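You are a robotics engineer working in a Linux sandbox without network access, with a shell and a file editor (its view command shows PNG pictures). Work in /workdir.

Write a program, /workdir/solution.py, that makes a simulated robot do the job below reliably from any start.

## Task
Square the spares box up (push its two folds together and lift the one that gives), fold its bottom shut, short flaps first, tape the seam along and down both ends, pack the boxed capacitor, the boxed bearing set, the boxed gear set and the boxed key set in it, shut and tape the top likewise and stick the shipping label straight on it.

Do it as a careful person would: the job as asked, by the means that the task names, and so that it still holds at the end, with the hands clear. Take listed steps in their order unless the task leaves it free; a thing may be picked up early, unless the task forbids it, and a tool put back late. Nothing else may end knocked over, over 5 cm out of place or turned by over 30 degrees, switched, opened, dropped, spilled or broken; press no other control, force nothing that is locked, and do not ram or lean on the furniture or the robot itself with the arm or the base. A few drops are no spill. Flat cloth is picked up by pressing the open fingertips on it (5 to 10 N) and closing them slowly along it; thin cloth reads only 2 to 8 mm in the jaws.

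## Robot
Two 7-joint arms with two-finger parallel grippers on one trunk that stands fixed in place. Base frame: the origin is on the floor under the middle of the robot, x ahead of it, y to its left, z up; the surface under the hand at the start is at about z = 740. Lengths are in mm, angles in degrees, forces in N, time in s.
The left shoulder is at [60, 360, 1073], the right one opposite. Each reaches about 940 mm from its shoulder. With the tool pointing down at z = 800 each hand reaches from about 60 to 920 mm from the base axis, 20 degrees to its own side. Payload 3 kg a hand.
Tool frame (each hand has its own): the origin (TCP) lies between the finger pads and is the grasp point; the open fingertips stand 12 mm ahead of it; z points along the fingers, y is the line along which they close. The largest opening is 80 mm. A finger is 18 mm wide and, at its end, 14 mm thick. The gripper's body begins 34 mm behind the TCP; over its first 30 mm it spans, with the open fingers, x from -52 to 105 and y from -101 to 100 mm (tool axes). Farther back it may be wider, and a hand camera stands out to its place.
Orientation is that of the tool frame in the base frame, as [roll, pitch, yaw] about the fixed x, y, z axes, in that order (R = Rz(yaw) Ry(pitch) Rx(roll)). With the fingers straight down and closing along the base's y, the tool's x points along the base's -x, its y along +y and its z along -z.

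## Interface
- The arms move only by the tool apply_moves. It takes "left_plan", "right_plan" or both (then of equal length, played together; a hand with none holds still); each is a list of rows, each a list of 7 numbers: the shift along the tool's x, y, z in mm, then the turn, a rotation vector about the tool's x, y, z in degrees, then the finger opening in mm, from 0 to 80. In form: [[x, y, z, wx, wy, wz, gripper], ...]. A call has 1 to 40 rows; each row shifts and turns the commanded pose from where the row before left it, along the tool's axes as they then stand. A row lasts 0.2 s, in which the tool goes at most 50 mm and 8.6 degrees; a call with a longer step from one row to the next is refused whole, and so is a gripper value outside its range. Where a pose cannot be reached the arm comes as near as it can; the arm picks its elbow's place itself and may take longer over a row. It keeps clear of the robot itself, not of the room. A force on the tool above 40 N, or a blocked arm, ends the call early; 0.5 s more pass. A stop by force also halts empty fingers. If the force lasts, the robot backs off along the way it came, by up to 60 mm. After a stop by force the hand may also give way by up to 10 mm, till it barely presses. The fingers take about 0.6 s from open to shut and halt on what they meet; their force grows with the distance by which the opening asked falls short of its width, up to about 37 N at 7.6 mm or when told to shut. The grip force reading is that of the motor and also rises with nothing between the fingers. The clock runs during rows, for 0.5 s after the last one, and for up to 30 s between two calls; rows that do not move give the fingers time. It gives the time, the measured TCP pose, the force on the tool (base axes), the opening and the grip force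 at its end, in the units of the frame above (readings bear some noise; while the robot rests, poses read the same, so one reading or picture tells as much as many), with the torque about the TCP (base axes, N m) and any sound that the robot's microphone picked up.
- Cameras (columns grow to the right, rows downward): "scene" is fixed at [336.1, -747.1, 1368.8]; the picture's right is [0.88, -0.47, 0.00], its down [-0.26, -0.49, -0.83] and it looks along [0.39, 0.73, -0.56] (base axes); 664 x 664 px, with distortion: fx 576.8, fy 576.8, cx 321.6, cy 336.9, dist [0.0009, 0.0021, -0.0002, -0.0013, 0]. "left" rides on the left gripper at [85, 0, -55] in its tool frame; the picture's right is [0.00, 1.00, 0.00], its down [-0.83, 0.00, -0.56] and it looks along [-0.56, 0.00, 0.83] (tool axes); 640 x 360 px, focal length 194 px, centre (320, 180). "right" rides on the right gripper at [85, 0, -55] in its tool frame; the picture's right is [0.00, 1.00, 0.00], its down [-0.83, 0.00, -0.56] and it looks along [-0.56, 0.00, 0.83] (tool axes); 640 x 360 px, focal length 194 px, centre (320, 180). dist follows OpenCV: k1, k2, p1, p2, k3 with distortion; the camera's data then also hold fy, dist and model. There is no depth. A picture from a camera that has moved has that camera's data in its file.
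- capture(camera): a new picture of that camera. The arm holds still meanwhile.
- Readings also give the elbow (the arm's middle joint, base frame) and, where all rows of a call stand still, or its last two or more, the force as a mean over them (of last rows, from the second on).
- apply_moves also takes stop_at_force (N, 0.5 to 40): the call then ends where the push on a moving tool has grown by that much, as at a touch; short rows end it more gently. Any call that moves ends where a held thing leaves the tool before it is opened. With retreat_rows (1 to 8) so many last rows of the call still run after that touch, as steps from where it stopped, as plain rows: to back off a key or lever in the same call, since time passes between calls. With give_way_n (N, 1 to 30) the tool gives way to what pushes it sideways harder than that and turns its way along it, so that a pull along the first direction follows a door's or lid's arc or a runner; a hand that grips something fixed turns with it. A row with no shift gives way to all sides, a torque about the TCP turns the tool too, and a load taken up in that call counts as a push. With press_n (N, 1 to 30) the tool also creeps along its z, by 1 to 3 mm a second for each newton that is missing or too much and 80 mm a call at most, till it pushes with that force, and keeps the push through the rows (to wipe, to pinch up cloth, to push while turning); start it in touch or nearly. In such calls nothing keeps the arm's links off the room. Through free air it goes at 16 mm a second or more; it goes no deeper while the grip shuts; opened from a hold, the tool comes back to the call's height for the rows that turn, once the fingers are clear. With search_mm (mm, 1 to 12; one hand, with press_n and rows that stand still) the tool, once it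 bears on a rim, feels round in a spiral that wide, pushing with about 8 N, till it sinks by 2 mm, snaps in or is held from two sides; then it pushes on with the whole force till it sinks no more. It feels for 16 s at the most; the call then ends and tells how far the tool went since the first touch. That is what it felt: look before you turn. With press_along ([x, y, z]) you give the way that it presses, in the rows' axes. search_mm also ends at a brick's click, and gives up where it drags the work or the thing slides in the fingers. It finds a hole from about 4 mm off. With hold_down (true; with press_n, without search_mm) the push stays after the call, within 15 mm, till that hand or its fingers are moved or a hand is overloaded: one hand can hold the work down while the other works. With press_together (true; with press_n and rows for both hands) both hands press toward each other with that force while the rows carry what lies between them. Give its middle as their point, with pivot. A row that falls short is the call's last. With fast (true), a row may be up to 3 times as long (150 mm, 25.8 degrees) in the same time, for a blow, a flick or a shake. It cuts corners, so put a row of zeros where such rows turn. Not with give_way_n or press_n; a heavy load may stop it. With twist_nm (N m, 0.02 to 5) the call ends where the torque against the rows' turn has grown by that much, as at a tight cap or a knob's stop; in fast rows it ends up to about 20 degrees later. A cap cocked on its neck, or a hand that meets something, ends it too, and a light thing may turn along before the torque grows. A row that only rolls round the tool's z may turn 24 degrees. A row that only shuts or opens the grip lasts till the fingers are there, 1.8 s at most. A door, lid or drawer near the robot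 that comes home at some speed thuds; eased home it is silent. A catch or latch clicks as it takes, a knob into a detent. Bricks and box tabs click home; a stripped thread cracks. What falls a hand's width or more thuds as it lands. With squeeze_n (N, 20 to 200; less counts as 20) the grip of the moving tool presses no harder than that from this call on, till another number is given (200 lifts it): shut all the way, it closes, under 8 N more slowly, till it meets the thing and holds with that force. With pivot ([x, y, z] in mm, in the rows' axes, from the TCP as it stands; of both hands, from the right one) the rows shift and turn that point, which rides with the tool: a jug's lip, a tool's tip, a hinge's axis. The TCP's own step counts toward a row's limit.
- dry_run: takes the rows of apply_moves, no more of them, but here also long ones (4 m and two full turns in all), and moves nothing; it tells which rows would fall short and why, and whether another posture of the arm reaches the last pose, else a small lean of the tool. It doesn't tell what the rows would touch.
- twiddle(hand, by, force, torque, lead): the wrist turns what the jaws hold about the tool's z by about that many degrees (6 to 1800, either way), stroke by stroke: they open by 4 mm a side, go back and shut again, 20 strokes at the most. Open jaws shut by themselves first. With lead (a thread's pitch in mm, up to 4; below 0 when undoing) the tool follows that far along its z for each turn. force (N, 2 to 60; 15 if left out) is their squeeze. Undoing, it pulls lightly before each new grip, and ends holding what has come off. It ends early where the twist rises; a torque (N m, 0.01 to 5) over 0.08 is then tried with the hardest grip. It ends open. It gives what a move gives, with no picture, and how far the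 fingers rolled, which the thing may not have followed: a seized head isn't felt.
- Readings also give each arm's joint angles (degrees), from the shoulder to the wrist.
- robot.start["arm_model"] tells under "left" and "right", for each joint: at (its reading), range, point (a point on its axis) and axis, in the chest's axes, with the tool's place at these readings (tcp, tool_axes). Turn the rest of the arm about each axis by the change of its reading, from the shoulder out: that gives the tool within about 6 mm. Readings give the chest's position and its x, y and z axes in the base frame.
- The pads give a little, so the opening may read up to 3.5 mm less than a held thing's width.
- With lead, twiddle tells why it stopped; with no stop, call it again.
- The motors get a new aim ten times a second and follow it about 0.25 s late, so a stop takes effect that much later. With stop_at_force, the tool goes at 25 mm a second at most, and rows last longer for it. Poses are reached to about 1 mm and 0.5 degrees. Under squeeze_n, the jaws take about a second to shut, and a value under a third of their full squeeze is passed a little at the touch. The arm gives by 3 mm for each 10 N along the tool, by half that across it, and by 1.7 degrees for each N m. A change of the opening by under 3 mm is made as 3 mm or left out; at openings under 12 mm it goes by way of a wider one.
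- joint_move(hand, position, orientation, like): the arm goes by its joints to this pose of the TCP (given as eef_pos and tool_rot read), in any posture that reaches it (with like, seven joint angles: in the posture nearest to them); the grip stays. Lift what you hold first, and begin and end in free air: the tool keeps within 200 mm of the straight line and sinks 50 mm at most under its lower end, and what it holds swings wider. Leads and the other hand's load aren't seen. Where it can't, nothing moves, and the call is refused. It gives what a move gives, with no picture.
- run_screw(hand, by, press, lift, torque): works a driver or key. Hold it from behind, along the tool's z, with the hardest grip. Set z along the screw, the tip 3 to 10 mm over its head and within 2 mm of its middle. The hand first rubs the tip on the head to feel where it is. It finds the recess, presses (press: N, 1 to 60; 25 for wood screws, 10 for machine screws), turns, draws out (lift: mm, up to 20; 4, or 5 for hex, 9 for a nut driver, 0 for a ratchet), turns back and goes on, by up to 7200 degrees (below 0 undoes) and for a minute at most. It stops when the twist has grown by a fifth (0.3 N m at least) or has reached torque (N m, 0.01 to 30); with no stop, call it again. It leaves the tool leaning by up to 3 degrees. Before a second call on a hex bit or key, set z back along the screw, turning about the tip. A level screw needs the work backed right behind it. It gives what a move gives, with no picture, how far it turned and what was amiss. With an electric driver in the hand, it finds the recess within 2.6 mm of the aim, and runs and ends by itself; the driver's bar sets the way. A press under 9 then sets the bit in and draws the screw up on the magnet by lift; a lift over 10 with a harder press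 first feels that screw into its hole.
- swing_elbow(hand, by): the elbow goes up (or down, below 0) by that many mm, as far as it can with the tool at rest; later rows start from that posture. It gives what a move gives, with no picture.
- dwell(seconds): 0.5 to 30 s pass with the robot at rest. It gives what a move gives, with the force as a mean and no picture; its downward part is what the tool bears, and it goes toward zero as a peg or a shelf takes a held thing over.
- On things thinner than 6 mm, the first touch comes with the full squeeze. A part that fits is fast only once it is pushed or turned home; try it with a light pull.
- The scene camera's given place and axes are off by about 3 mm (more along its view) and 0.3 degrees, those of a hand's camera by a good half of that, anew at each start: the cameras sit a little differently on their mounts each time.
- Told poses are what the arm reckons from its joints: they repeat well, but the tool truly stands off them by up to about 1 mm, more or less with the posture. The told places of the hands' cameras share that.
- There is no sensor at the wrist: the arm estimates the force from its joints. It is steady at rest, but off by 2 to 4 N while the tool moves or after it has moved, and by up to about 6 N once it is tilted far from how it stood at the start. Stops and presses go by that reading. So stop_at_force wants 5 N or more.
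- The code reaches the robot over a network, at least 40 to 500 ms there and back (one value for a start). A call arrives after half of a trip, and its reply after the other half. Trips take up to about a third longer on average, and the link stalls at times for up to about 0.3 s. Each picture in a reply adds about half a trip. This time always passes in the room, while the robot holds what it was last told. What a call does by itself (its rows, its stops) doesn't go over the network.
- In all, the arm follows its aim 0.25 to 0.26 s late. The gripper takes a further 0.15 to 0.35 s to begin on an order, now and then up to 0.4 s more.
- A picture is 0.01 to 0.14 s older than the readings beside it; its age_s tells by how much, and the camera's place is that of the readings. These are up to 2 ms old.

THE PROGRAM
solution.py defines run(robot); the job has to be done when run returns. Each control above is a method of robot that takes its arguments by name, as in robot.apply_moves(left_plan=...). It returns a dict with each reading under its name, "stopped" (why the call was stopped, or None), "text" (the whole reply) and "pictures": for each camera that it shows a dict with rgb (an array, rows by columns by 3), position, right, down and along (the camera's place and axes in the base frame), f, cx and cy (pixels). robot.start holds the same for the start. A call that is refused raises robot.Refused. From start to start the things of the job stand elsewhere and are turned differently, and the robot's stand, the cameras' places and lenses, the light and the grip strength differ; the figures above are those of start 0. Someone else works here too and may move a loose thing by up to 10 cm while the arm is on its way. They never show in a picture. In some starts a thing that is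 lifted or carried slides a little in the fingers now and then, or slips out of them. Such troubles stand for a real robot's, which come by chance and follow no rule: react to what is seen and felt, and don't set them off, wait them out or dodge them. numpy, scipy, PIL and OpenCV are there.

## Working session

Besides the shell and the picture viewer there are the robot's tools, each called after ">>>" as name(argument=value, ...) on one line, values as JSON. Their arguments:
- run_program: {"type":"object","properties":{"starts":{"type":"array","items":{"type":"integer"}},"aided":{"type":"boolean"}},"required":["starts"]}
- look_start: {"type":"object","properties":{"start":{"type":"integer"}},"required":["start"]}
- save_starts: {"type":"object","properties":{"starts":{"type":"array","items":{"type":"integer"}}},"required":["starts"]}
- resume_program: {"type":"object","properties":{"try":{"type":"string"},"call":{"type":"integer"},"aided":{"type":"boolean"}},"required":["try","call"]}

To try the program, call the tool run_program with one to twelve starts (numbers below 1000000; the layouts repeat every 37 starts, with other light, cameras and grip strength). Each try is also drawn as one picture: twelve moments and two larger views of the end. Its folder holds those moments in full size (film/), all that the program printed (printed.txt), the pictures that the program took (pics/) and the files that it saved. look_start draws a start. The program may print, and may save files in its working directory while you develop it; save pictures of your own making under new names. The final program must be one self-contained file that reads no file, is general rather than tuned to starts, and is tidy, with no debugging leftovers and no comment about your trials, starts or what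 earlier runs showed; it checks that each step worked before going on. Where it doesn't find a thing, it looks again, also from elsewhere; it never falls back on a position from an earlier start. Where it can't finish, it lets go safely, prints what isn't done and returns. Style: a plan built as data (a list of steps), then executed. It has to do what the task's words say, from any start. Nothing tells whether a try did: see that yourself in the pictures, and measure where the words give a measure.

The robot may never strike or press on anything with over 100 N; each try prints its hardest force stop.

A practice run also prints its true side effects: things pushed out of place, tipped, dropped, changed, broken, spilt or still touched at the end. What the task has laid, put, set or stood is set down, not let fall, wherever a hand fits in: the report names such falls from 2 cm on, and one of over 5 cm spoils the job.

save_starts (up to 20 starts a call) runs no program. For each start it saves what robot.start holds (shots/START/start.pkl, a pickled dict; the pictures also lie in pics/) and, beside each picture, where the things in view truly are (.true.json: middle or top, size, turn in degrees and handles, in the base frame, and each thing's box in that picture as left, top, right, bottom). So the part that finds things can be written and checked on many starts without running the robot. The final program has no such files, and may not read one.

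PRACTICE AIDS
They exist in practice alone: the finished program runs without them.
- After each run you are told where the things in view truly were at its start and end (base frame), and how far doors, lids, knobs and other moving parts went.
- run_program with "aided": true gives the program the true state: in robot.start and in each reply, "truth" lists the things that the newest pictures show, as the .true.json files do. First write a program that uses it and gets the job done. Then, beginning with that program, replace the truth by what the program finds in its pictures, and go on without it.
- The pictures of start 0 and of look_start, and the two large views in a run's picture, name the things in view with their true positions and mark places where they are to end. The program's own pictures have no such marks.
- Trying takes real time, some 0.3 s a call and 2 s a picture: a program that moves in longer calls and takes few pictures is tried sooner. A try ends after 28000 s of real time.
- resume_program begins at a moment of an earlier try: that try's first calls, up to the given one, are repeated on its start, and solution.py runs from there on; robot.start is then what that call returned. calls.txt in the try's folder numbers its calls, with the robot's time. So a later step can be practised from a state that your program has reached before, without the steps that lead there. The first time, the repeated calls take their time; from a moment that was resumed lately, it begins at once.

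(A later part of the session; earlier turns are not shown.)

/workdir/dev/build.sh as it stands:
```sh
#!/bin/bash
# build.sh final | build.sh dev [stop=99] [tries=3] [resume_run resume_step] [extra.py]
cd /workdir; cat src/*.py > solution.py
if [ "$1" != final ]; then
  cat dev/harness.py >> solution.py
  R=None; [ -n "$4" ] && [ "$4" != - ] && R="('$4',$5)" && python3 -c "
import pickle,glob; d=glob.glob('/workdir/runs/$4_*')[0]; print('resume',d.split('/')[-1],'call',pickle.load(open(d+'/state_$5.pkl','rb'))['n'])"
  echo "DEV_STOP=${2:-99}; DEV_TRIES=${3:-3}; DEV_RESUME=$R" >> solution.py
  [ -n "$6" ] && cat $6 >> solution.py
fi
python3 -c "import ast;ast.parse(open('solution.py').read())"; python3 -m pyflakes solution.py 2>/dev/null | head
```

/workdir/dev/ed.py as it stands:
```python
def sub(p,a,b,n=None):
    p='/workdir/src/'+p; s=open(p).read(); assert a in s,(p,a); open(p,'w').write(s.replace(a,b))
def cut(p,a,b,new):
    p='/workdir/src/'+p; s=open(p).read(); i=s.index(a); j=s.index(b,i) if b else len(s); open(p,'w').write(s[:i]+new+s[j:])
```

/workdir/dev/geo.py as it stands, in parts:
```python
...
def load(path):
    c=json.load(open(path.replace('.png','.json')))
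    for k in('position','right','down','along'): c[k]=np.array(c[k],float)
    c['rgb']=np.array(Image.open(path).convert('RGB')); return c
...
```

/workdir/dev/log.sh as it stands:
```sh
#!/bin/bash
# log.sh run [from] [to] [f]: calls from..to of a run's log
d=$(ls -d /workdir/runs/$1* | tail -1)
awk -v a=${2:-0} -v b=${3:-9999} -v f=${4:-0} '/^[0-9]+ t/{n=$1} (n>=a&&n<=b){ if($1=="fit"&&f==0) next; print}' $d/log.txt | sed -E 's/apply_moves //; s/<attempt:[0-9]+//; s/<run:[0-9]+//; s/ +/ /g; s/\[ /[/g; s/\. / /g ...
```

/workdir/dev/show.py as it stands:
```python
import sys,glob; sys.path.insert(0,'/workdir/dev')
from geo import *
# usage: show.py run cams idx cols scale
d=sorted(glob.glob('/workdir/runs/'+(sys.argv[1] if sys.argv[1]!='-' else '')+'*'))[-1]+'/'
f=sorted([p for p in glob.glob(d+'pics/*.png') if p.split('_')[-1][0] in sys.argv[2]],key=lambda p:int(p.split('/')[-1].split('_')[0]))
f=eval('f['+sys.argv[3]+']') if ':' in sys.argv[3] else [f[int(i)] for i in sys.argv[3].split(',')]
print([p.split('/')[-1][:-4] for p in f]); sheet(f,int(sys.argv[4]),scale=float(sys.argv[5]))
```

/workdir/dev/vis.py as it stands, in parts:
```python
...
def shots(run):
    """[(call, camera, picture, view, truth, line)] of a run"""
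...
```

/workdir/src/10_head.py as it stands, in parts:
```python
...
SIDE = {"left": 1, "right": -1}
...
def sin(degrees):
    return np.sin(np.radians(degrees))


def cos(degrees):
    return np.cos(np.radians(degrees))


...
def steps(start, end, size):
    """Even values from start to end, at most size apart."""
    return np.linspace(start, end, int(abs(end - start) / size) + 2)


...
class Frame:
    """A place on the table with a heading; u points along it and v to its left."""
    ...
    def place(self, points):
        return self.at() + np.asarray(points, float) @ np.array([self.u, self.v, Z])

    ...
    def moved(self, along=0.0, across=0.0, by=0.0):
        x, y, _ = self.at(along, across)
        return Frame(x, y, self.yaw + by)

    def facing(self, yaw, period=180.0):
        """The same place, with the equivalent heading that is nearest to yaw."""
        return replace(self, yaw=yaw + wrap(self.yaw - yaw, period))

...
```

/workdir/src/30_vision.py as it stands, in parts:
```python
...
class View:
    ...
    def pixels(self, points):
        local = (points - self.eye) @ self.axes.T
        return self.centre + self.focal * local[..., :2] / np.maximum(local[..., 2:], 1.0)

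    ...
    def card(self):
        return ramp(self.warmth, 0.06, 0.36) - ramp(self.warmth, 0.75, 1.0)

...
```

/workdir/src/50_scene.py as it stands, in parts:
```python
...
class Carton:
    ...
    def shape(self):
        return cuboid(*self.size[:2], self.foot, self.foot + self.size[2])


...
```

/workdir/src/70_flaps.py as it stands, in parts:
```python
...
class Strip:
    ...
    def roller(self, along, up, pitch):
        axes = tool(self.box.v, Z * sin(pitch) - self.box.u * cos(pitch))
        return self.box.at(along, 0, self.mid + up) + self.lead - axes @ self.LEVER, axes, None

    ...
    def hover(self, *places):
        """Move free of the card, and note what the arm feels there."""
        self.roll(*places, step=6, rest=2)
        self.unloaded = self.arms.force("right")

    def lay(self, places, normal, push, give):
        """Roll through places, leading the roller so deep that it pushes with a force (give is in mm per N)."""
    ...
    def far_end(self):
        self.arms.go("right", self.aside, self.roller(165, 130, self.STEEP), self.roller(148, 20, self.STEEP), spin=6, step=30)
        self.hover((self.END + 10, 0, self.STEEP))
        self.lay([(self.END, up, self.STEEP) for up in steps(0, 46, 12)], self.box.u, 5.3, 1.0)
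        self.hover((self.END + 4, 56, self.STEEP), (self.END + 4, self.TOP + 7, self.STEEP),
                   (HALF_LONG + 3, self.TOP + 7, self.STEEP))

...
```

```bash
cd /workdir && python3 dev/show.py 054 lr -3: 3 0.85; dev/log.sh 050 114 116 | cut -c1-120; dev/log.sh 050 139 140 | cut -c1-120; ls runs/054_start8/film; grep -n -i "rip\|snap" runs/048_start8/log.txt | wc -l; dev/log.sh 048 105 150 | sed -E 's/<tape_seam:[0-9]+//; s/roll:[0-9]+<//; s/:[0-9]+//g; s/\| l \[[^]]*\] F\[[^]]*\] w[0-9.]+//' | cut -c1-110 | awk '/>>/{printf " %s",$0; next}{printf "\n%s",$0}' | grep -i "rip\|snap" | cut -c1-130
```

```text
['470_left', '471_right', '474_left']
114 t280.5 shut_flaps:1093<tape_seam:1137 | l [489.8 -19 947.3] F[-2 -0.1 6.5] w59.6 | r [577.4 -473.2 917.9] F[0.4 0.4 
115 t282.6 shut_flaps:1094<tape_seam:1137 | l [490.1 -18.9 932.7] F[-2.2 0 13.5] w58.5 | r [577.4 -473.1 917.9] F[0.4 0.
116 t290.9 far_end:1097<tape_seam:1137 | l [490.1 -18.8 932.5] F[-1.9 -0.8 12.3] w58.8 | r [764.7 -26.6 1056 ] F[2.6 -4 
139 t339.8 seam:1109<tape_seam:1137 | l [573.1 42.9 933.6] F[-5.4 1.9 17.3] w69.9 | r [661.5 -22.9 1099.8] F[3.2 -3.4 1.
140 t342.1 roll:1065<lay:1076<seam:1111 | l [573.1 42.7 933.6] F[-5 1.4 17.2] w69.9 | r [642 -22.6 1105.5] F[2.9 -4.2 1.
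00_402s.png
01_448s.png
02_472s.png
03_526s.png
04_584s.png
05_647s.png
06_682s.png
07_757s.png
08_842s.png
09_933s.png
10_984s.png
11_1048s.png
11
110 t269.1 grip<take_gun  | r [577.5 -473.2 768.2] F[-0.7 -0.5 -0.9] w21.8
119 t297.4 far_end  | r [721 -25.6 1088.8] F[6.1 -5.1 -5.9] w22.2  >> heard: rip
122 t304.1 seam  | r [712.9 -25.4 1103.6] F[6.4 -3.9 5.6] w21.8  >> heard: snap, rip
123 t307.3 seam  | r [661.1 -22.7 1104.1] F[4.4 -3.4 2.5] w21.8  >> heard: rip
126 t318.2 seam  | r [562 -20.3 1110.8] F[4.1 -3.4 1.5] w21.8  >> heard: rip, rip
127 t321.1 seam  | r [464 -17 1102.] F[4.7 -4.5 0.7] w21.8  >> heard: rip
128 t323.7 seam  | r [388.3 -14.9 1084.5] F[4.3 -3.6 -1.5] w21.8  >> heard: rip
129 t326.1 seam  | r [330.3 -13.8 1069.7] F[3.2 -4.3 -2.4] w21.8  >> heard: rip
131 t331.7 near_end  | r [320.5 -13 1055 ] F[-0.6 -3.3 -6.3] w22.6  >> heard: rip
136 t341.8 cut  | r [340.2 -13.5 1019.7] F[-1.9 -4 -5.5] w22.6  >> heard: snap
143 t362.0 grip<put_gun_back  | r [578 -474.1 768.3] F[0.7 1 -1.6] w55.9
```

View /workdir/v/a.png

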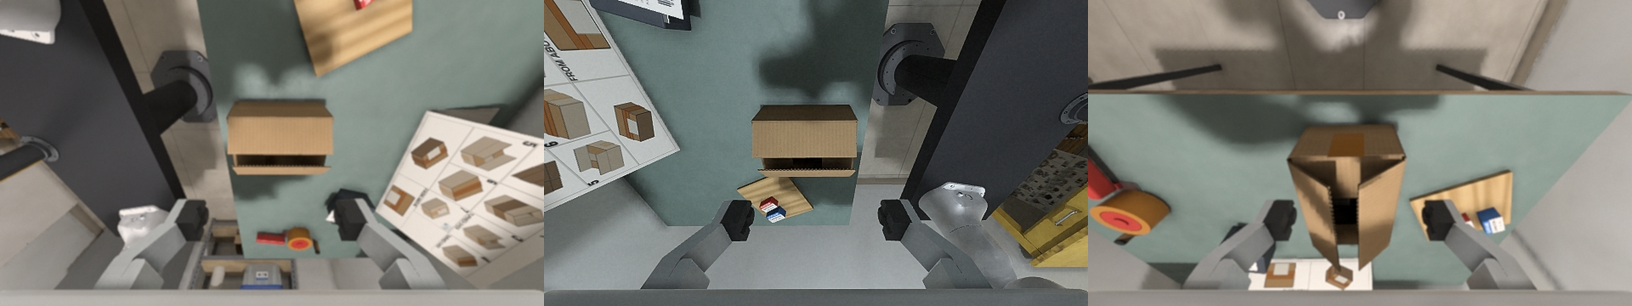

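```bash
cd /workdir && ls runs/054_start8/pics | grep png | tr '\n' ' ' | cut -c1-900; echo; grep -v capture runs/054_start8/calls.txt | sed -n '128,140p' | cut -c1-160; grep -v capture runs/053_start8/calls.txt | sed -n '128,140p' | cut -c1-160; ls -la v
```

```text
354_right.png 362_left.png 363_right.png 373_left.png 374_right.png 383_left.png 384_right.png 393_left.png 394_right.png 396_right.png 470_left.png 471_right.png 474_left.png 

153 391.0 s apply_moves
154 392.4 s apply_moves
155 396.3 s joint_move
156 400.1 s joint_move
157 402.0 s apply_moves
160 407.5 s apply_moves
161 410.5 s apply_moves
162 412.8 s apply_moves
163 413.9 s apply_moves
164 418.7 s apply_moves
165 424.8 s apply_moves
166 427.1 s apply_moves
167 429.3 s apply_moves
153 391.0 s apply_moves
154 392.4 s apply_moves
155 396.3 s joint_move
156 400.1 s joint_move
157 402.0 s apply_moves
160 407.5 s apply_moves
161 410.5 s apply_moves
162 412.8 s apply_moves
163 413.9 s apply_moves
164 418.7 s apply_moves
165 424.8 s apply_moves
166 427.1 s apply_moves
167 429.3 s apply_moves
total 9828
drwxr-xr-x 2 agent agent    4096 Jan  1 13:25 .
drwxr-xr-x 9 agent agent    4096 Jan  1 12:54 ..
-rw-r--r-- 1 agent agent  636256 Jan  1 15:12 a.png
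-rw-r--r-- 1 agent agent  259022 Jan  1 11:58 b.png
-rw-r--r-- 1 agent agent 1034211 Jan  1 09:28 card.png
-rw-r--r-- 1 agent agent     366 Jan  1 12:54 lay0.pkl
-rw-r--r-- 1 agent agent     366 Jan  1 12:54 lay1.pkl
-rw-r--r-- 1 agent agent     366 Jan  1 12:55 lay10.pkl
-rw-r--r-- 1 agent agent     366 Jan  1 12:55 lay11.pkl
-rw-r--r-- 1 agent agent     366 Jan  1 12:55 lay12.pkl
-rw-r--r-- 1 agent agent     366 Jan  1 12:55 lay13.pkl
-rw-r--r-- 1 agent agent     366 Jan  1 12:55 lay14.pkl
-rw-r--r-- 1 agent agent     319 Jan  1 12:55 lay15.pkl
-rw-r--r-- 1 agent agent     366 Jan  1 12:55 lay16.pkl
-rw-r--r-- 1 agent agent     366 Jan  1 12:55 lay17.pkl
-rw-r--r-- 1 agent agent     366 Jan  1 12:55 lay18.pkl
-rw-r--r-- 1 agent agent     366 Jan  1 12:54 lay19.pkl
-rw-r--r-- 1 agent agent     366 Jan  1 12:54 lay2.pkl
-rw-r--r-- 1 agent agent     366 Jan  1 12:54 lay20.pkl
-rw-r--r-- 1 agent agent     366 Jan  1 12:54 lay21.pkl
-rw-r--r-- 1 agent agent     366 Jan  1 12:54 lay22.pkl
-rw-r--r-- 1 agent agent     366 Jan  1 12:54 lay23.pkl
-rw-r--r-- 1 agent agent     366 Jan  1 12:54 lay24.pkl
-rw-r--r-- 1 agent agent     366 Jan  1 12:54 lay25.pkl
-rw-r--r-- 1 agent agent     366 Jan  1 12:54 lay26.pkl
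-rw-r--r-- 1 agent agent     366 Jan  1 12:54 lay27.pkl
-rw-r--r-- 1 agent agent     366 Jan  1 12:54 lay28.pkl
-rw-r--r-- 1 agent agent     366 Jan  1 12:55 lay29.pkl
-rw-r--r-- 1 agent agent     366 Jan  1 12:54 lay3.pkl
-rw-r--r-- 1 agent agent     366 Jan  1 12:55 lay30.pkl
-rw-r--r-- 1 agent agent     366 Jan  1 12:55 lay31.pkl
-rw-r--r-- 1 agent agent     366 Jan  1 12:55 lay32.pkl
-rw-r--r-- 1 agent agent     366 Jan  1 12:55 lay33.pkl
-rw-r--r-- 1 agent agent     366 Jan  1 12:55 lay34.pkl
-rw-r--r-- 1 agent agent     366 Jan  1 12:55 lay35.pkl
-rw-r--r-- 1 agent agent     366 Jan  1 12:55 lay36.pkl
-rw-r--r-- 1 agent agent     366 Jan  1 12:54 lay4.pkl
-rw-r--r-- 1 agent agent     366 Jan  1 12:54 lay5.pkl
-rw-r--r-- 1 agent agent     366 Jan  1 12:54 lay6.pkl
-rw-r--r-- 1 agent agent     366 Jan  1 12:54 lay7.pkl
-rw-r--r-- 1 agent agent     366 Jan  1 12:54 lay8.pkl
-rw-r--r-- 1 agent agent     366 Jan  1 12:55 lay9.pkl
-rw-r--r-- 1 agent agent 4357269 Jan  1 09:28 m1.png
-rw-r--r-- 1 agent agent 3578757 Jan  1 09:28 m2.png
-rw-r--r-- 1 agent agent    1949 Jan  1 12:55 o1.txt
-rw-r--r-- 1 agent agent    1848 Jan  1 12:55 o2.txt
-rw-r--r-- 1 agent agent    1340 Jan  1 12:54 t1.py
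-rw-r--r-- 1 agent agent     675 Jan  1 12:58 t2.py
-rw-r--r-- 1 agent agent     552 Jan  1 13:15 t3.py
-rw-r--r-- 1 agent agent    1074 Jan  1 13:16 t4.py
-rw-r--r-- 1 agent agent    1163 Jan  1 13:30 t5.py
```

```bash
cd /workdir && rm v/lay*.pkl v/t?.py v/o?.txt; python3 -c "
import cv2; im=cv2.imread('v/card.png'); print(im.shape); cv2.imwrite('v/a.png',cv2.resize(im,None,fx=1100/im.shape[1],fy=1100/im.shape[1],interpolation=cv2.INTER_AREA))"; diff <(head -297 runs/053_start8/calls.txt) <(head -297 runs/054_start8/calls.txt) | head -12
```

```text
(1200, 1056, 3)
184,268c184,268
< 184 467.9 s apply_moves
< 185 472.1 s apply_moves
< 186 479.7 s apply_moves
< 187 483.2 s apply_moves
< 188 485.0 s apply_moves
< 189 488.7 s apply_moves
< 190 490.8 s apply_moves
< 191 492.3 s apply_moves
< 192 497.2 s joint_move
< 193 500.2 s apply_moves
< 194 500.7 s capture
```

View /workdir/v/a.png

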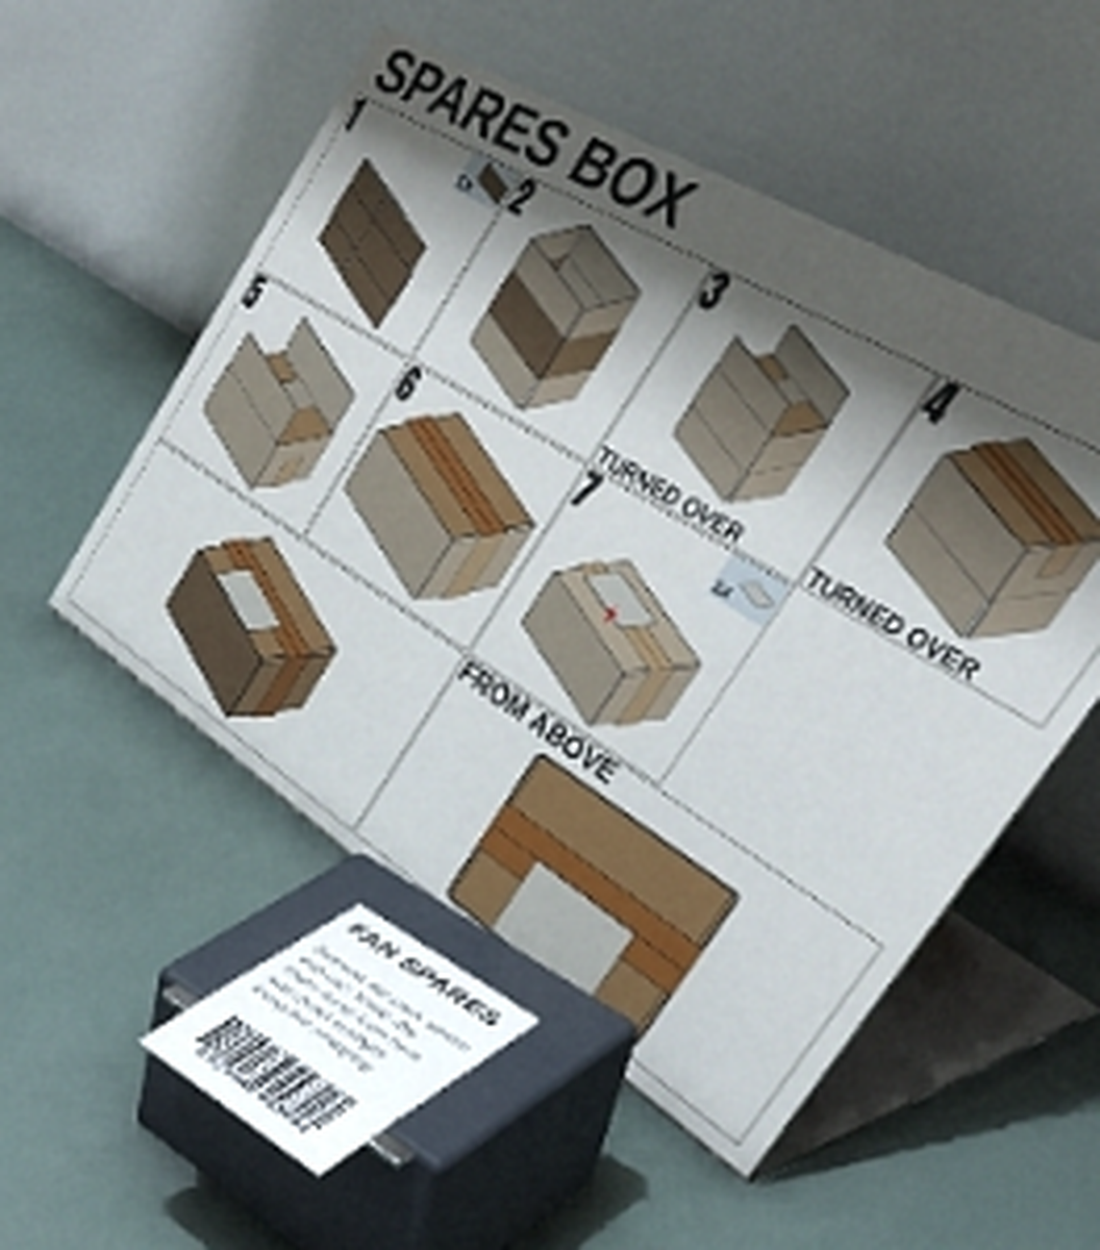

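```bash
cd /workdir && cat > /tmp/e.py <<'EOF'
from ed import *
sub('70_flaps.py','''self.roller(148, 20, self.STEEP), spin=6, step=30)
        self.hover((self.END + 10, 0, self.STEEP))
        self.lay([(self.END, up, self.STEEP) for up in steps(0, 46, 12)]''','''self.roller(148, 25, self.STEEP), spin=6, step=30)
        self.hover((self.END + 10, 12, self.STEEP))
        self.lay([(self.END, up, self.STEEP) for up in steps(12, 46, 12)]''')
EOF
PYTHONPATH=dev python3 /tmp/e.py; cat > dev/tl.sh <<'EOF'
#!/bin/bash
# compact taping log: tl.sh run from to
/workdir/dev/log.sh $1 $2 $3 | sed -E 's/<tape_seam:[0-9]+//; s/roll:[0-9]+<//; s/:[0-9]+//g; s/\| l \[[^]]*\] (F\[[^]]*\]) w[0-9.]+/L\1/; s/ t[0-9.]+//' | cut -c1-130 | awk '/>>/{printf " %s",substr($0,1,60); next}{printf "\n%s",$0}'; echo
EOF
chmod +x dev/tl.sh; dev/build.sh dev 99 1 054 21; sed -n '184,187p' runs/054_start8/calls.txt; python3 -c "
import pickle; print(pickle.load(open('runs/053_start8/truth_268.pkl','rb'))['boxed key set']['centre'])"
```

```text
resume 054_start8 call 334
184 467.8 s apply_moves
185 471.9 s apply_moves
186 479.5 s apply_moves
187 483.1 s apply_moves
[705.0, 352.0, 765.0]
```

>>> resume_program(try="054_start8", call=334, aided=true)

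```text
start 8: the program ran to its end; ended at 1125 s after 103 calls; force stops 0; side effects: none; picture: runs/055_start8/film.png
truly, at the start (base frame, mm): spares box middle [531.0, 21.0, 742.0], turned 9.0 degrees; boxed capacitor middle [698.0, 417.0, 767.0], turned -157.0 degrees; spares box inside top [538.0, -24.0, 818.0], turned 9.0 degrees; boxed bearing set middle [604.0, 377.0, 766.0], turned -152.0 degrees; boxed gear set middle [742.0, 321.0, 769.0], turned -162.0 degrees; boxed key set middle [652.0, 273.0, 765.0], turned -145.0 degrees; shipping label middle [790.0, -232.0, 815.0], turned -105.0 degrees; spares box front bottom flap middle [545.0, -67.0, 742.0], turned to 0.0 degrees (shut 90.0, open 0.0); spares box left bottom flap middle [509.0, -69.0, 748.0], turned to 0.0 degrees (shut 90.0, open 0.0); spares box back bottom flap middle [693.0, -45.0, 751.0], turned to 0.0 degrees (shut 90.0, open 0.0); spares box right bottom flap middle [727.0, -36.0, 744.0], turned to -0.0 degrees (shut 90.0, open 0.0); spares box left wall middle [497.0, 15.0, 748.0], turned to 2.0 degrees (shut 90.0, open 0.0); label feeder middle [815.0, -239.0, 777.0], turned -105.0 degrees; spares box back wall middle [680.0, 43.0, 751.0], turned to 178.0 degrees (shut 90.0, open 0.0); picking board middle [677.0, 346.0, 746.0], turned -154.0 degrees; spares box left top flap middle [484.0, 99.0, 748.0], turned to 0.0 degrees (shut 90.0, open 0.0)
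truly, at the end (base frame, mm): spares box middle [559.0, -17.0, 792.0], turned -177.0 degrees; boxed capacitor middle [686.0, 409.0, 767.0], turned -149.0 degrees; boxed key set middle [705.0, 352.0, 765.0], turned -145.0 degrees; shipping label middle [556.0, 32.0, 845.0], turned -87.0 degrees; spares box front top flap middle [557.0, 21.0, 843.0], turned to 90.2 degrees (shut 90.0, open 0.0); spares box back top flap middle [549.0, 98.0, 843.0], turned to 90.1 degrees (shut 90.0, open 0.0); spares box right top flap middle [479.0, 57.0, 839.0], turned to 89.9 degrees (shut 90.0, open 0.0); spares box left top flap middle [627.0, 62.0, 839.0], turned to 89.9 degrees (shut 90.0, open 0.0); spares box back wall middle [547.0, 136.0, 792.0], turned to 91.6 degrees (shut 90.0, open 0.0); spares box right wall middle [441.0, 54.0, 792.0], turned to 88.4 degrees (shut 90.0, open 0.0); spares box left wall middle [665.0, 65.0, 792.0], turned to 88.4 degrees (shut 90.0, open 0.0); spares box front bottom flap middle [557.0, 21.0, 742.0], turned to 90.0 degrees (shut 90.0, open 0.0); picking board middle [677.0, 346.0, 746.0], turned -154.0 degrees
truly, parts that move: spares box front bottom flap turns from 90 (shut) to 0 (open) degrees: 0 at the start, 0 to 90 on the way, 90 at the end; spares box left bottom flap turns from 90 (shut) to 0 (open) degrees: 0 at the start, 0 to 89.8 on the way, 89.7 at the end; spares box back bottom flap turns from 90 (shut) to 0 (open) degrees: 0 at the start, 0 to 90 on the way, 90 at the end; spares box right bottom flap turns from 90 (shut) to 0 (open) degrees: -0 at the start, -0 to 89.8 on the way, 89.7 at the end; spares box left wall turns from 90 (shut) to 0 (open) degrees: 2 at the start, 2 to 88.4 on the way, 88.4 at the end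; spares box back wall turns from 90 (shut) to 0 (open) degrees: 178 at the start, 91.6 to 178 on the way, 91.6 at the end; spares box left top flap turns from 90 (shut) to 0 (open) degrees: 0 at the start, 0 to 114.5 on the way, 89.9 at the end; spares box right top flap turns from 90 (shut) to 0 (open) degrees: -1.3 at the start, -1.3 to 115.4 on the way, 89.9 at the end
21@334 tape the top t1038 e[-0.4 2.8 -0.1] [92 90 85 78]/88.4 [90 90 90 90]
22@405 put the tape g t1038 e[-0.4 2.8 -0.1] [92 90 85 78]/88.4 [90 90 90 90]
23@405 stick the labe t1123 e[-1.1 2.2 0.1] [92 90 83 79]/88.4 [90 90 90 90]
end @ 437
```

```bash
cd /workdir && dev/tl.sh 055 345 437 | grep -v "lay<seam.*rip$" | cut -c1-125 | awk 'NR<16 || NR>26' ; python3 dev/show.py 055 lr -8: 4 0.62
```

```text
345 far_end LF[-2.1 -1.5 9.8] | r [763.2 71.4 987.4] F[4.8 -4.6 -5.7] w21.8
346 hover<far_end LF[-1.5 -1.8 8.8] | r [750.9 70.7 974 ] F[4.5 -4 -5.9] w21.8
347 lay<far_end LF[-1.5 -1.7 8.9] | r [741.2 70.6 974 ] F[3.6 -3.2 -6.6] w21.8
348 lay<far_end LF[-1.8 -1.7 8.9] | r [737.8 69.3 974.6] F[7.2 -3 -6.6] w21.8
349 lay<far_end LF[-1.7 -1.6 9 ] | r [736 69.5 975 ] F[7.9 -4.1 -6.1] w22.2  >> heard: rip
350 lay<far_end LF[-1.8 -1.6 8.9] | r [734.3 69.6 975 ] F[8.6 -4 -5.3] w22.2
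351 lay<far_end LF[-1.8 -1.6 9 ] | r [733.1 69 974.9] F[9.2 -3.6 -5.9] w22.2
352 lay<far_end LF[-1.9 -1.7 9 ] | r [732.3 69.1 985.9] F[7.5 -3.1 -7.7] w22.6  >> heard: rip
353 lay<far_end LF[-1.8 -1.7 9.1] | r [729.8 69.2 986.1] F[8.4 -3.7 -5.8] w22.6
354 lay<far_end LF[-1.9 -1.5 9 ] | r [728.3 69.1 997.2] F[7.9 -3.7 -7 ] w22.6
355 lay<far_end LF[-1.9 -1.6 9 ] | r [726.6 69.1 997.5] F[8.9 -4.2 -6.1] w22.9
356 lay<far_end LF[-2.1 -1.6 9 ] | r [725.6 69.1 1008.4] F[7.6 -3.6 -6.6] w22.9  >> heard: rip
357 lay<far_end LF[-2.1 -1.5 9.1] | r [723.8 68.8 1009.2] F[8.4 -3.4 -6.1] w22.9
358 hover<far_end LF[-1.7 -1.6 8.8] | r [707.6 68.5 1035.2] F[4.1 -3.6 -7.3] w21.8
381 lay<near_end LF[-5.5 0.1 15.4] | r [304 46.4 969.3] F[-0.4 -3.7 -5.7] w21.8
382 lay<near_end LF[-5.4 0.2 15.5] | r [304.7 46.1 956.5] F[0.7 -4 -5.6] w22.2
383 lay<near_end LF[-5.2 0.1 15.4] | r [307.1 46.4 956.8] F[-0.2 -4.4 -5 ] w22.2  >> heard: rip
384 lay<near_end LF[-5.2 0 15.3] | r [307.9 46.1 943.8] F[0.5 -4.2 -5.7] w22.6
385 lay<near_end LF[-5 0.1 15.3] | r [309.7 46.3 943.4] F[-0.3 -3.4 -5.8] w22.6  >> heard: rip
386 lay<near_end LF[-4.9 0.1 15.2] | r [311.2 46.2 931.3] F[-1.7 -3.9 -5.8] w22.9  >> heard: snap, rip
387 lay<near_end LF[-4.9 0 15.3] | r [311 46.5 918.1] F[0.4 -3.9 -6.2] w22.9
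388 lay<near_end LF[-4.8 0.1 15.2] | r [312.4 46 918.5] F[-0.4 -4.3 -5.2] w22.9  >> heard: rip
389 cut LF[-4.7 0 15.1] | r [295.2 45.5 918.2] F[3.7 -3.7 -6 ] w22.9
390 cut LF[-4.8 0.3 15 ] | r [302 45.7 1018.5] F[3.5 -4 -7 ] w22.9
391 withdraw LF[-3.8 0.2 14.2] | r [302.1 46.1 1088.8] F[3.2 -3.3 -7 ] w22.9  >> heard: snap
392 withdraw LF[-2.8 0.5 -1.5] | r [302.5 46.1 1088.8] F[2.7 -3.8 -7.2] w22.9
393 withdraw LF[-3 -0.2 -2 ] | r [628.2 -237.2 1059.4] F[3.1 -3.5 -6.7] w22.2
394 put_gun_back LF[-3.2 -0.2 -0.6] | r [578.2 -476.1 918.2] F[-0.2 -0.3 -5.7] w21.8
395 set_down<put_gun_back LF[-3.4 0.5 0.1] | r [577.8 -476.9 789.8] F[1.3 -0.7 -5.4] w21.8
396 set_down<put_gun_back LF[-2.9 0.3 -0.6] | r [577.4 -477 768.4] F[0 -0.5 -4.2] w21.8 STOP stopped in row 9 (right hand): t
397 grip<set_down<put_gun_back LF[-2.1 0.8 -0.7] | r [577.2 -476.6 768.7] F[2.3 -0.2 -2.8] w55.9
398 set_down<put_gun_back LF[-1.9 1.3 -0.3] | r [579.6 -474.5 837.5] F[0.6 -0.1 -3.7] w55.9
399 travel<views_of<see_box LF[-0.9 2.8 0.7] | r [532.8 -63.6 1110.6] F[0.4 -0.3 -3.2] w79.9
400 capture look<views_of<see_box left
401 capture look<views_of<see_box right
402 joint_move swing<travel<travel_both LF[0.1 0.3 -1 ] | r [532.8 -63.6 1110.5] F[-0.1 0.3 -2.4] w79.9
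403 travel<travel_both<is_taped LF[-0.9 0.4 -0.1] | r [700.9 54.9 958.2] F[0.1 1.3 -2 ] w79.9
404 capture look<is_taped left
405 capture look<is_taped right
== 22 put the tape gun back
== 23 stick the label on
406 rise<travel<take_label LF[-3 -0.3 -1.9] | r [700.8 54.8 958.1] F[0.9 0.8 -1.7] w79.9
407 joint_move swing<travel<take_label LF[-1.2 0.9 -0.2] | r [700.7 54.8 958.2] F[-0.2 0.7 -2.2] w79.9
408 travel<take_label<stick_label LF[-0.8 0.8 -1.5] | r [700.8 54.5 957.6] F[1.3 0.4 -2.2] w79.9
409 travel<see<take_label LF[-1.5 0.7 -1.4] | r [700.4 -208.8 944.6] F[-0.1 0.9 -1.6] w79.9
410 capture look<see<take_label right
411 take_label<stick_label LF[-2.5 -0.6 0.4] | r [715.5 -213.1 864.3] F[-0.4 0.9 -2.3] w29.6
412 take_label<stick_label LF[-2.4 -0.6 0.4] | r [741 -220.3 814 ] F[0.4 0.9 -0.5] w29.6
413 take_label<stick_label LF[-1.8 0 0.5] | r [743.4 -220.7 833.5] F[2.9 0.7 3.3] w0.4
414 take_label<stick_label LF[-2.3 0.4 0 ] | r [742 -219.7 884.2] F[-0.4 1.6 -2.7] w0.4
415 take_label<stick_label LF[-2.5 -0.2 -0.2] | r [714.1 -212.3 964.3] F[0.8 1.6 -2 ] w0.4
416 travel<views_of<see_box LF[-1.3 0.5 -1.8] | r [714 -212.3 964.5] F[0.9 2.5 -2.3] w0.4
417 capture look<views_of<see_box left
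418 travel<watch_box<stick_label LF[-2.2 0.5 -1.2] | r [714.1 -212 964.5] F[0 1.5 -1.6] w0.4
419 travel<lay_label<stick_label LF[-0.5 1.8 1.8] | r [714 -212.3 964.7] F[0.6 0.2 -1.1] w0.4
420 lay_label<stick_label LF[-2.2 2.3 0.8] | r [547.8 30.6 953.9] F[0.1 0.9 -1.5] w0.4
421 lay_label<stick_label LF[-1.9 2.2 0.6] | r [516.1 29.1 884.4] F[0.6 1 -1.2] w0.4
422 lay_label<stick_label LF[-0.8 2.9 -1 ] | r [516.1 29.2 884.6] F[0.5 1.9 -1.6] w0.4
423 lay_label<stick_label LF[-9.4 2.8 20 ] | r [516.6 29.3 884.1] F[3.6 3 -2.8] w0.4
424 grip<lay_label<stick_label LF[-8.9 2.9 19.5] | r [515.6 29.2 885.4] F[0.4 1 -2 ] w12.6
425 lay_label<stick_label LF[-8.6 2.6 19.3] | r [490.1 27.8 906 ] F[1.1 1.3 -1.7] w12.6
426 lay_label<stick_label LF[-7.9 2.3 18.7] | r [444.8 25.1 960.6] F[1.3 1 -3.2] w12.6
427 rise<travel<lay_label LF[-8.2 2.4 19.2] | r [447.2 25.4 1063.2] F[1.7 -0.5 -3.6] w12.6
428 joint_move swing<travel<lay_label LF[-8 2.7 19.1] | r [399.9 -399.9 1099.2] F[2.6 0.2 -1.3] w12.6
429 travel<lay_label<stick_label LF[-8 2.4 19.3] | r [439.6 -330.4 1099.8] F[1.3 0.7 -1.8] w12.6
430 lay_label<stick_label LF[-0.3 0 -1.6] | r [440.1 -330.4 1099.5] F[1.1 0.2 -2.3] w12.6
431 lay_label<stick_label LF[-9.3 2 17.9] | r [439.7 -330.4 1099.7] F[0.3 0.2 -1.6] w12.6
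432 lay_label<stick_label LF[-0.7 2 -1.1] | r [440.1 -330.5 1099.5] F[0.7 -0.1 -1.5] w12.6
433 lay_label<stick_label LF[-9.1 3.4 20.3] | r [439.6 -330.4 1099.7] F[0.7 -0.1 -1.6] w12.6
434 lay_label<stick_label LF[-2.1 -0.9 -0.4] | r [440.4 -330.4 1099.5] F[1.4 -0.1 -2.5] w12.6
435 travel<views_of<see_box LF[-2.4 1 -0.4] | r [527 -63.3 1110.9] F[0.2 0 -3 ] w79.9
436 capture look<views_of<see_box left
437 capture look<views_of<see_box right
['464_left', '465_right', '469_left', '470_right', '475_right', '482_left', '502_left', '503_right']
```

View /workdir/v/a.png

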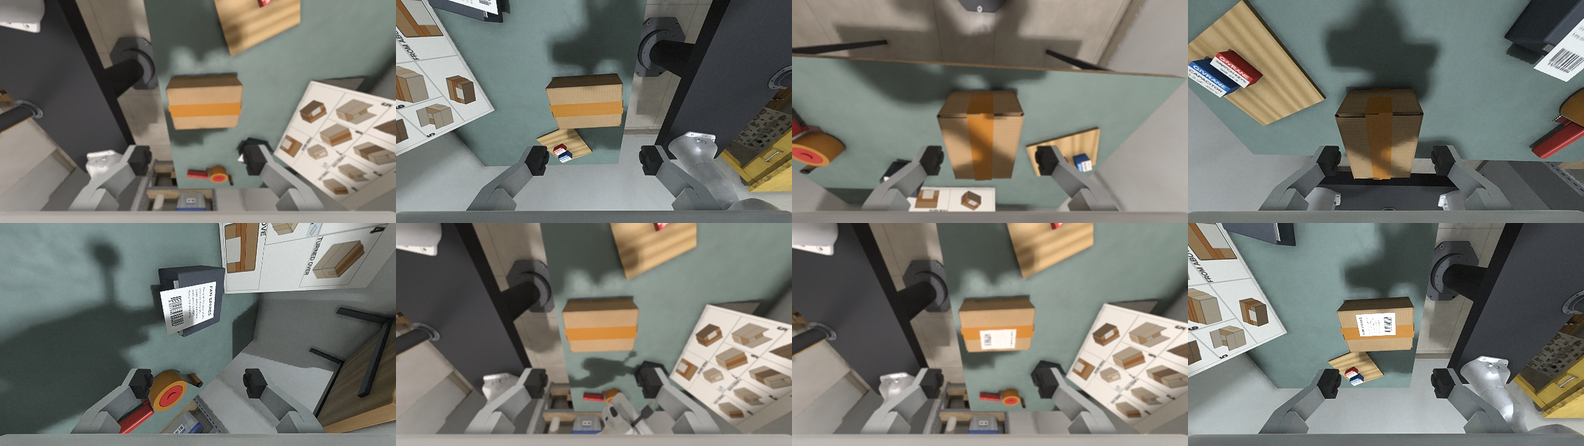

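```bash
cd /workdir && cat > dev/ends.py <<'EOF'
import sys; sys.path.insert(0,'/workdir/dev'); from vis import *
# ends.py run... : unrolled end walls + lid of every is_taped picture
rows=[]
for run in sys.argv[1:]:
    S=[x for x in shots(run) if 'is_taped' in x[5] and 'views_of' not in x[5]]; row=[]
    for n,c,P,v,T,l in S:
        t=T['spares box']; up=t['centre'][2]<820; cor=T.get('left wall',{}).get('now',90)
        b=Frame(*t['centre'][:2],t['yaw']).moved(76.75*cos(cor),(-1 if up else 1)*76.75*sin(cor)).facing(0); lid=t['centre'][2]-740+52.5
        e=-SIDE[c]; line=[(e*a,lid) for a in np.arange(40,113.5,.5)]+[(e*113.5,lid-d) for d in np.arange(0,105,.5)]
        g=b.place([[(a,y,z) for y in np.arange(-50,50,.5)] for a,z in line])
        im=cv2.remap(P['rgb'],v.pixels(g).astype(np.float32),None,cv2.INTER_CUBIC); im=np.clip(im*(150/np.percentile(im[150:],80)),0,255).astype(np.uint8)
        for d in range(0,101,10): cv2.line(im,(0,147+2*d),(20 if d%50 else 40,147+2*d),(255,255,255),1)
        cv2.putText(im,f'{run[-7:]} {n}',(2,14),0,.45,(255,255,255)); row.append(im)
    rows+=row
while len(rows)%8 and len(rows)>8: rows.append(rows[0]*0)
cv2.imwrite('/workdir/v/a.png',np.vstack([np.hstack(rows[i:i+8]) for i in range(0,len(rows),8)])[...,::-1])
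EOF
python3 dev/ends.py 054 055 050
```

```text
(no output)
```

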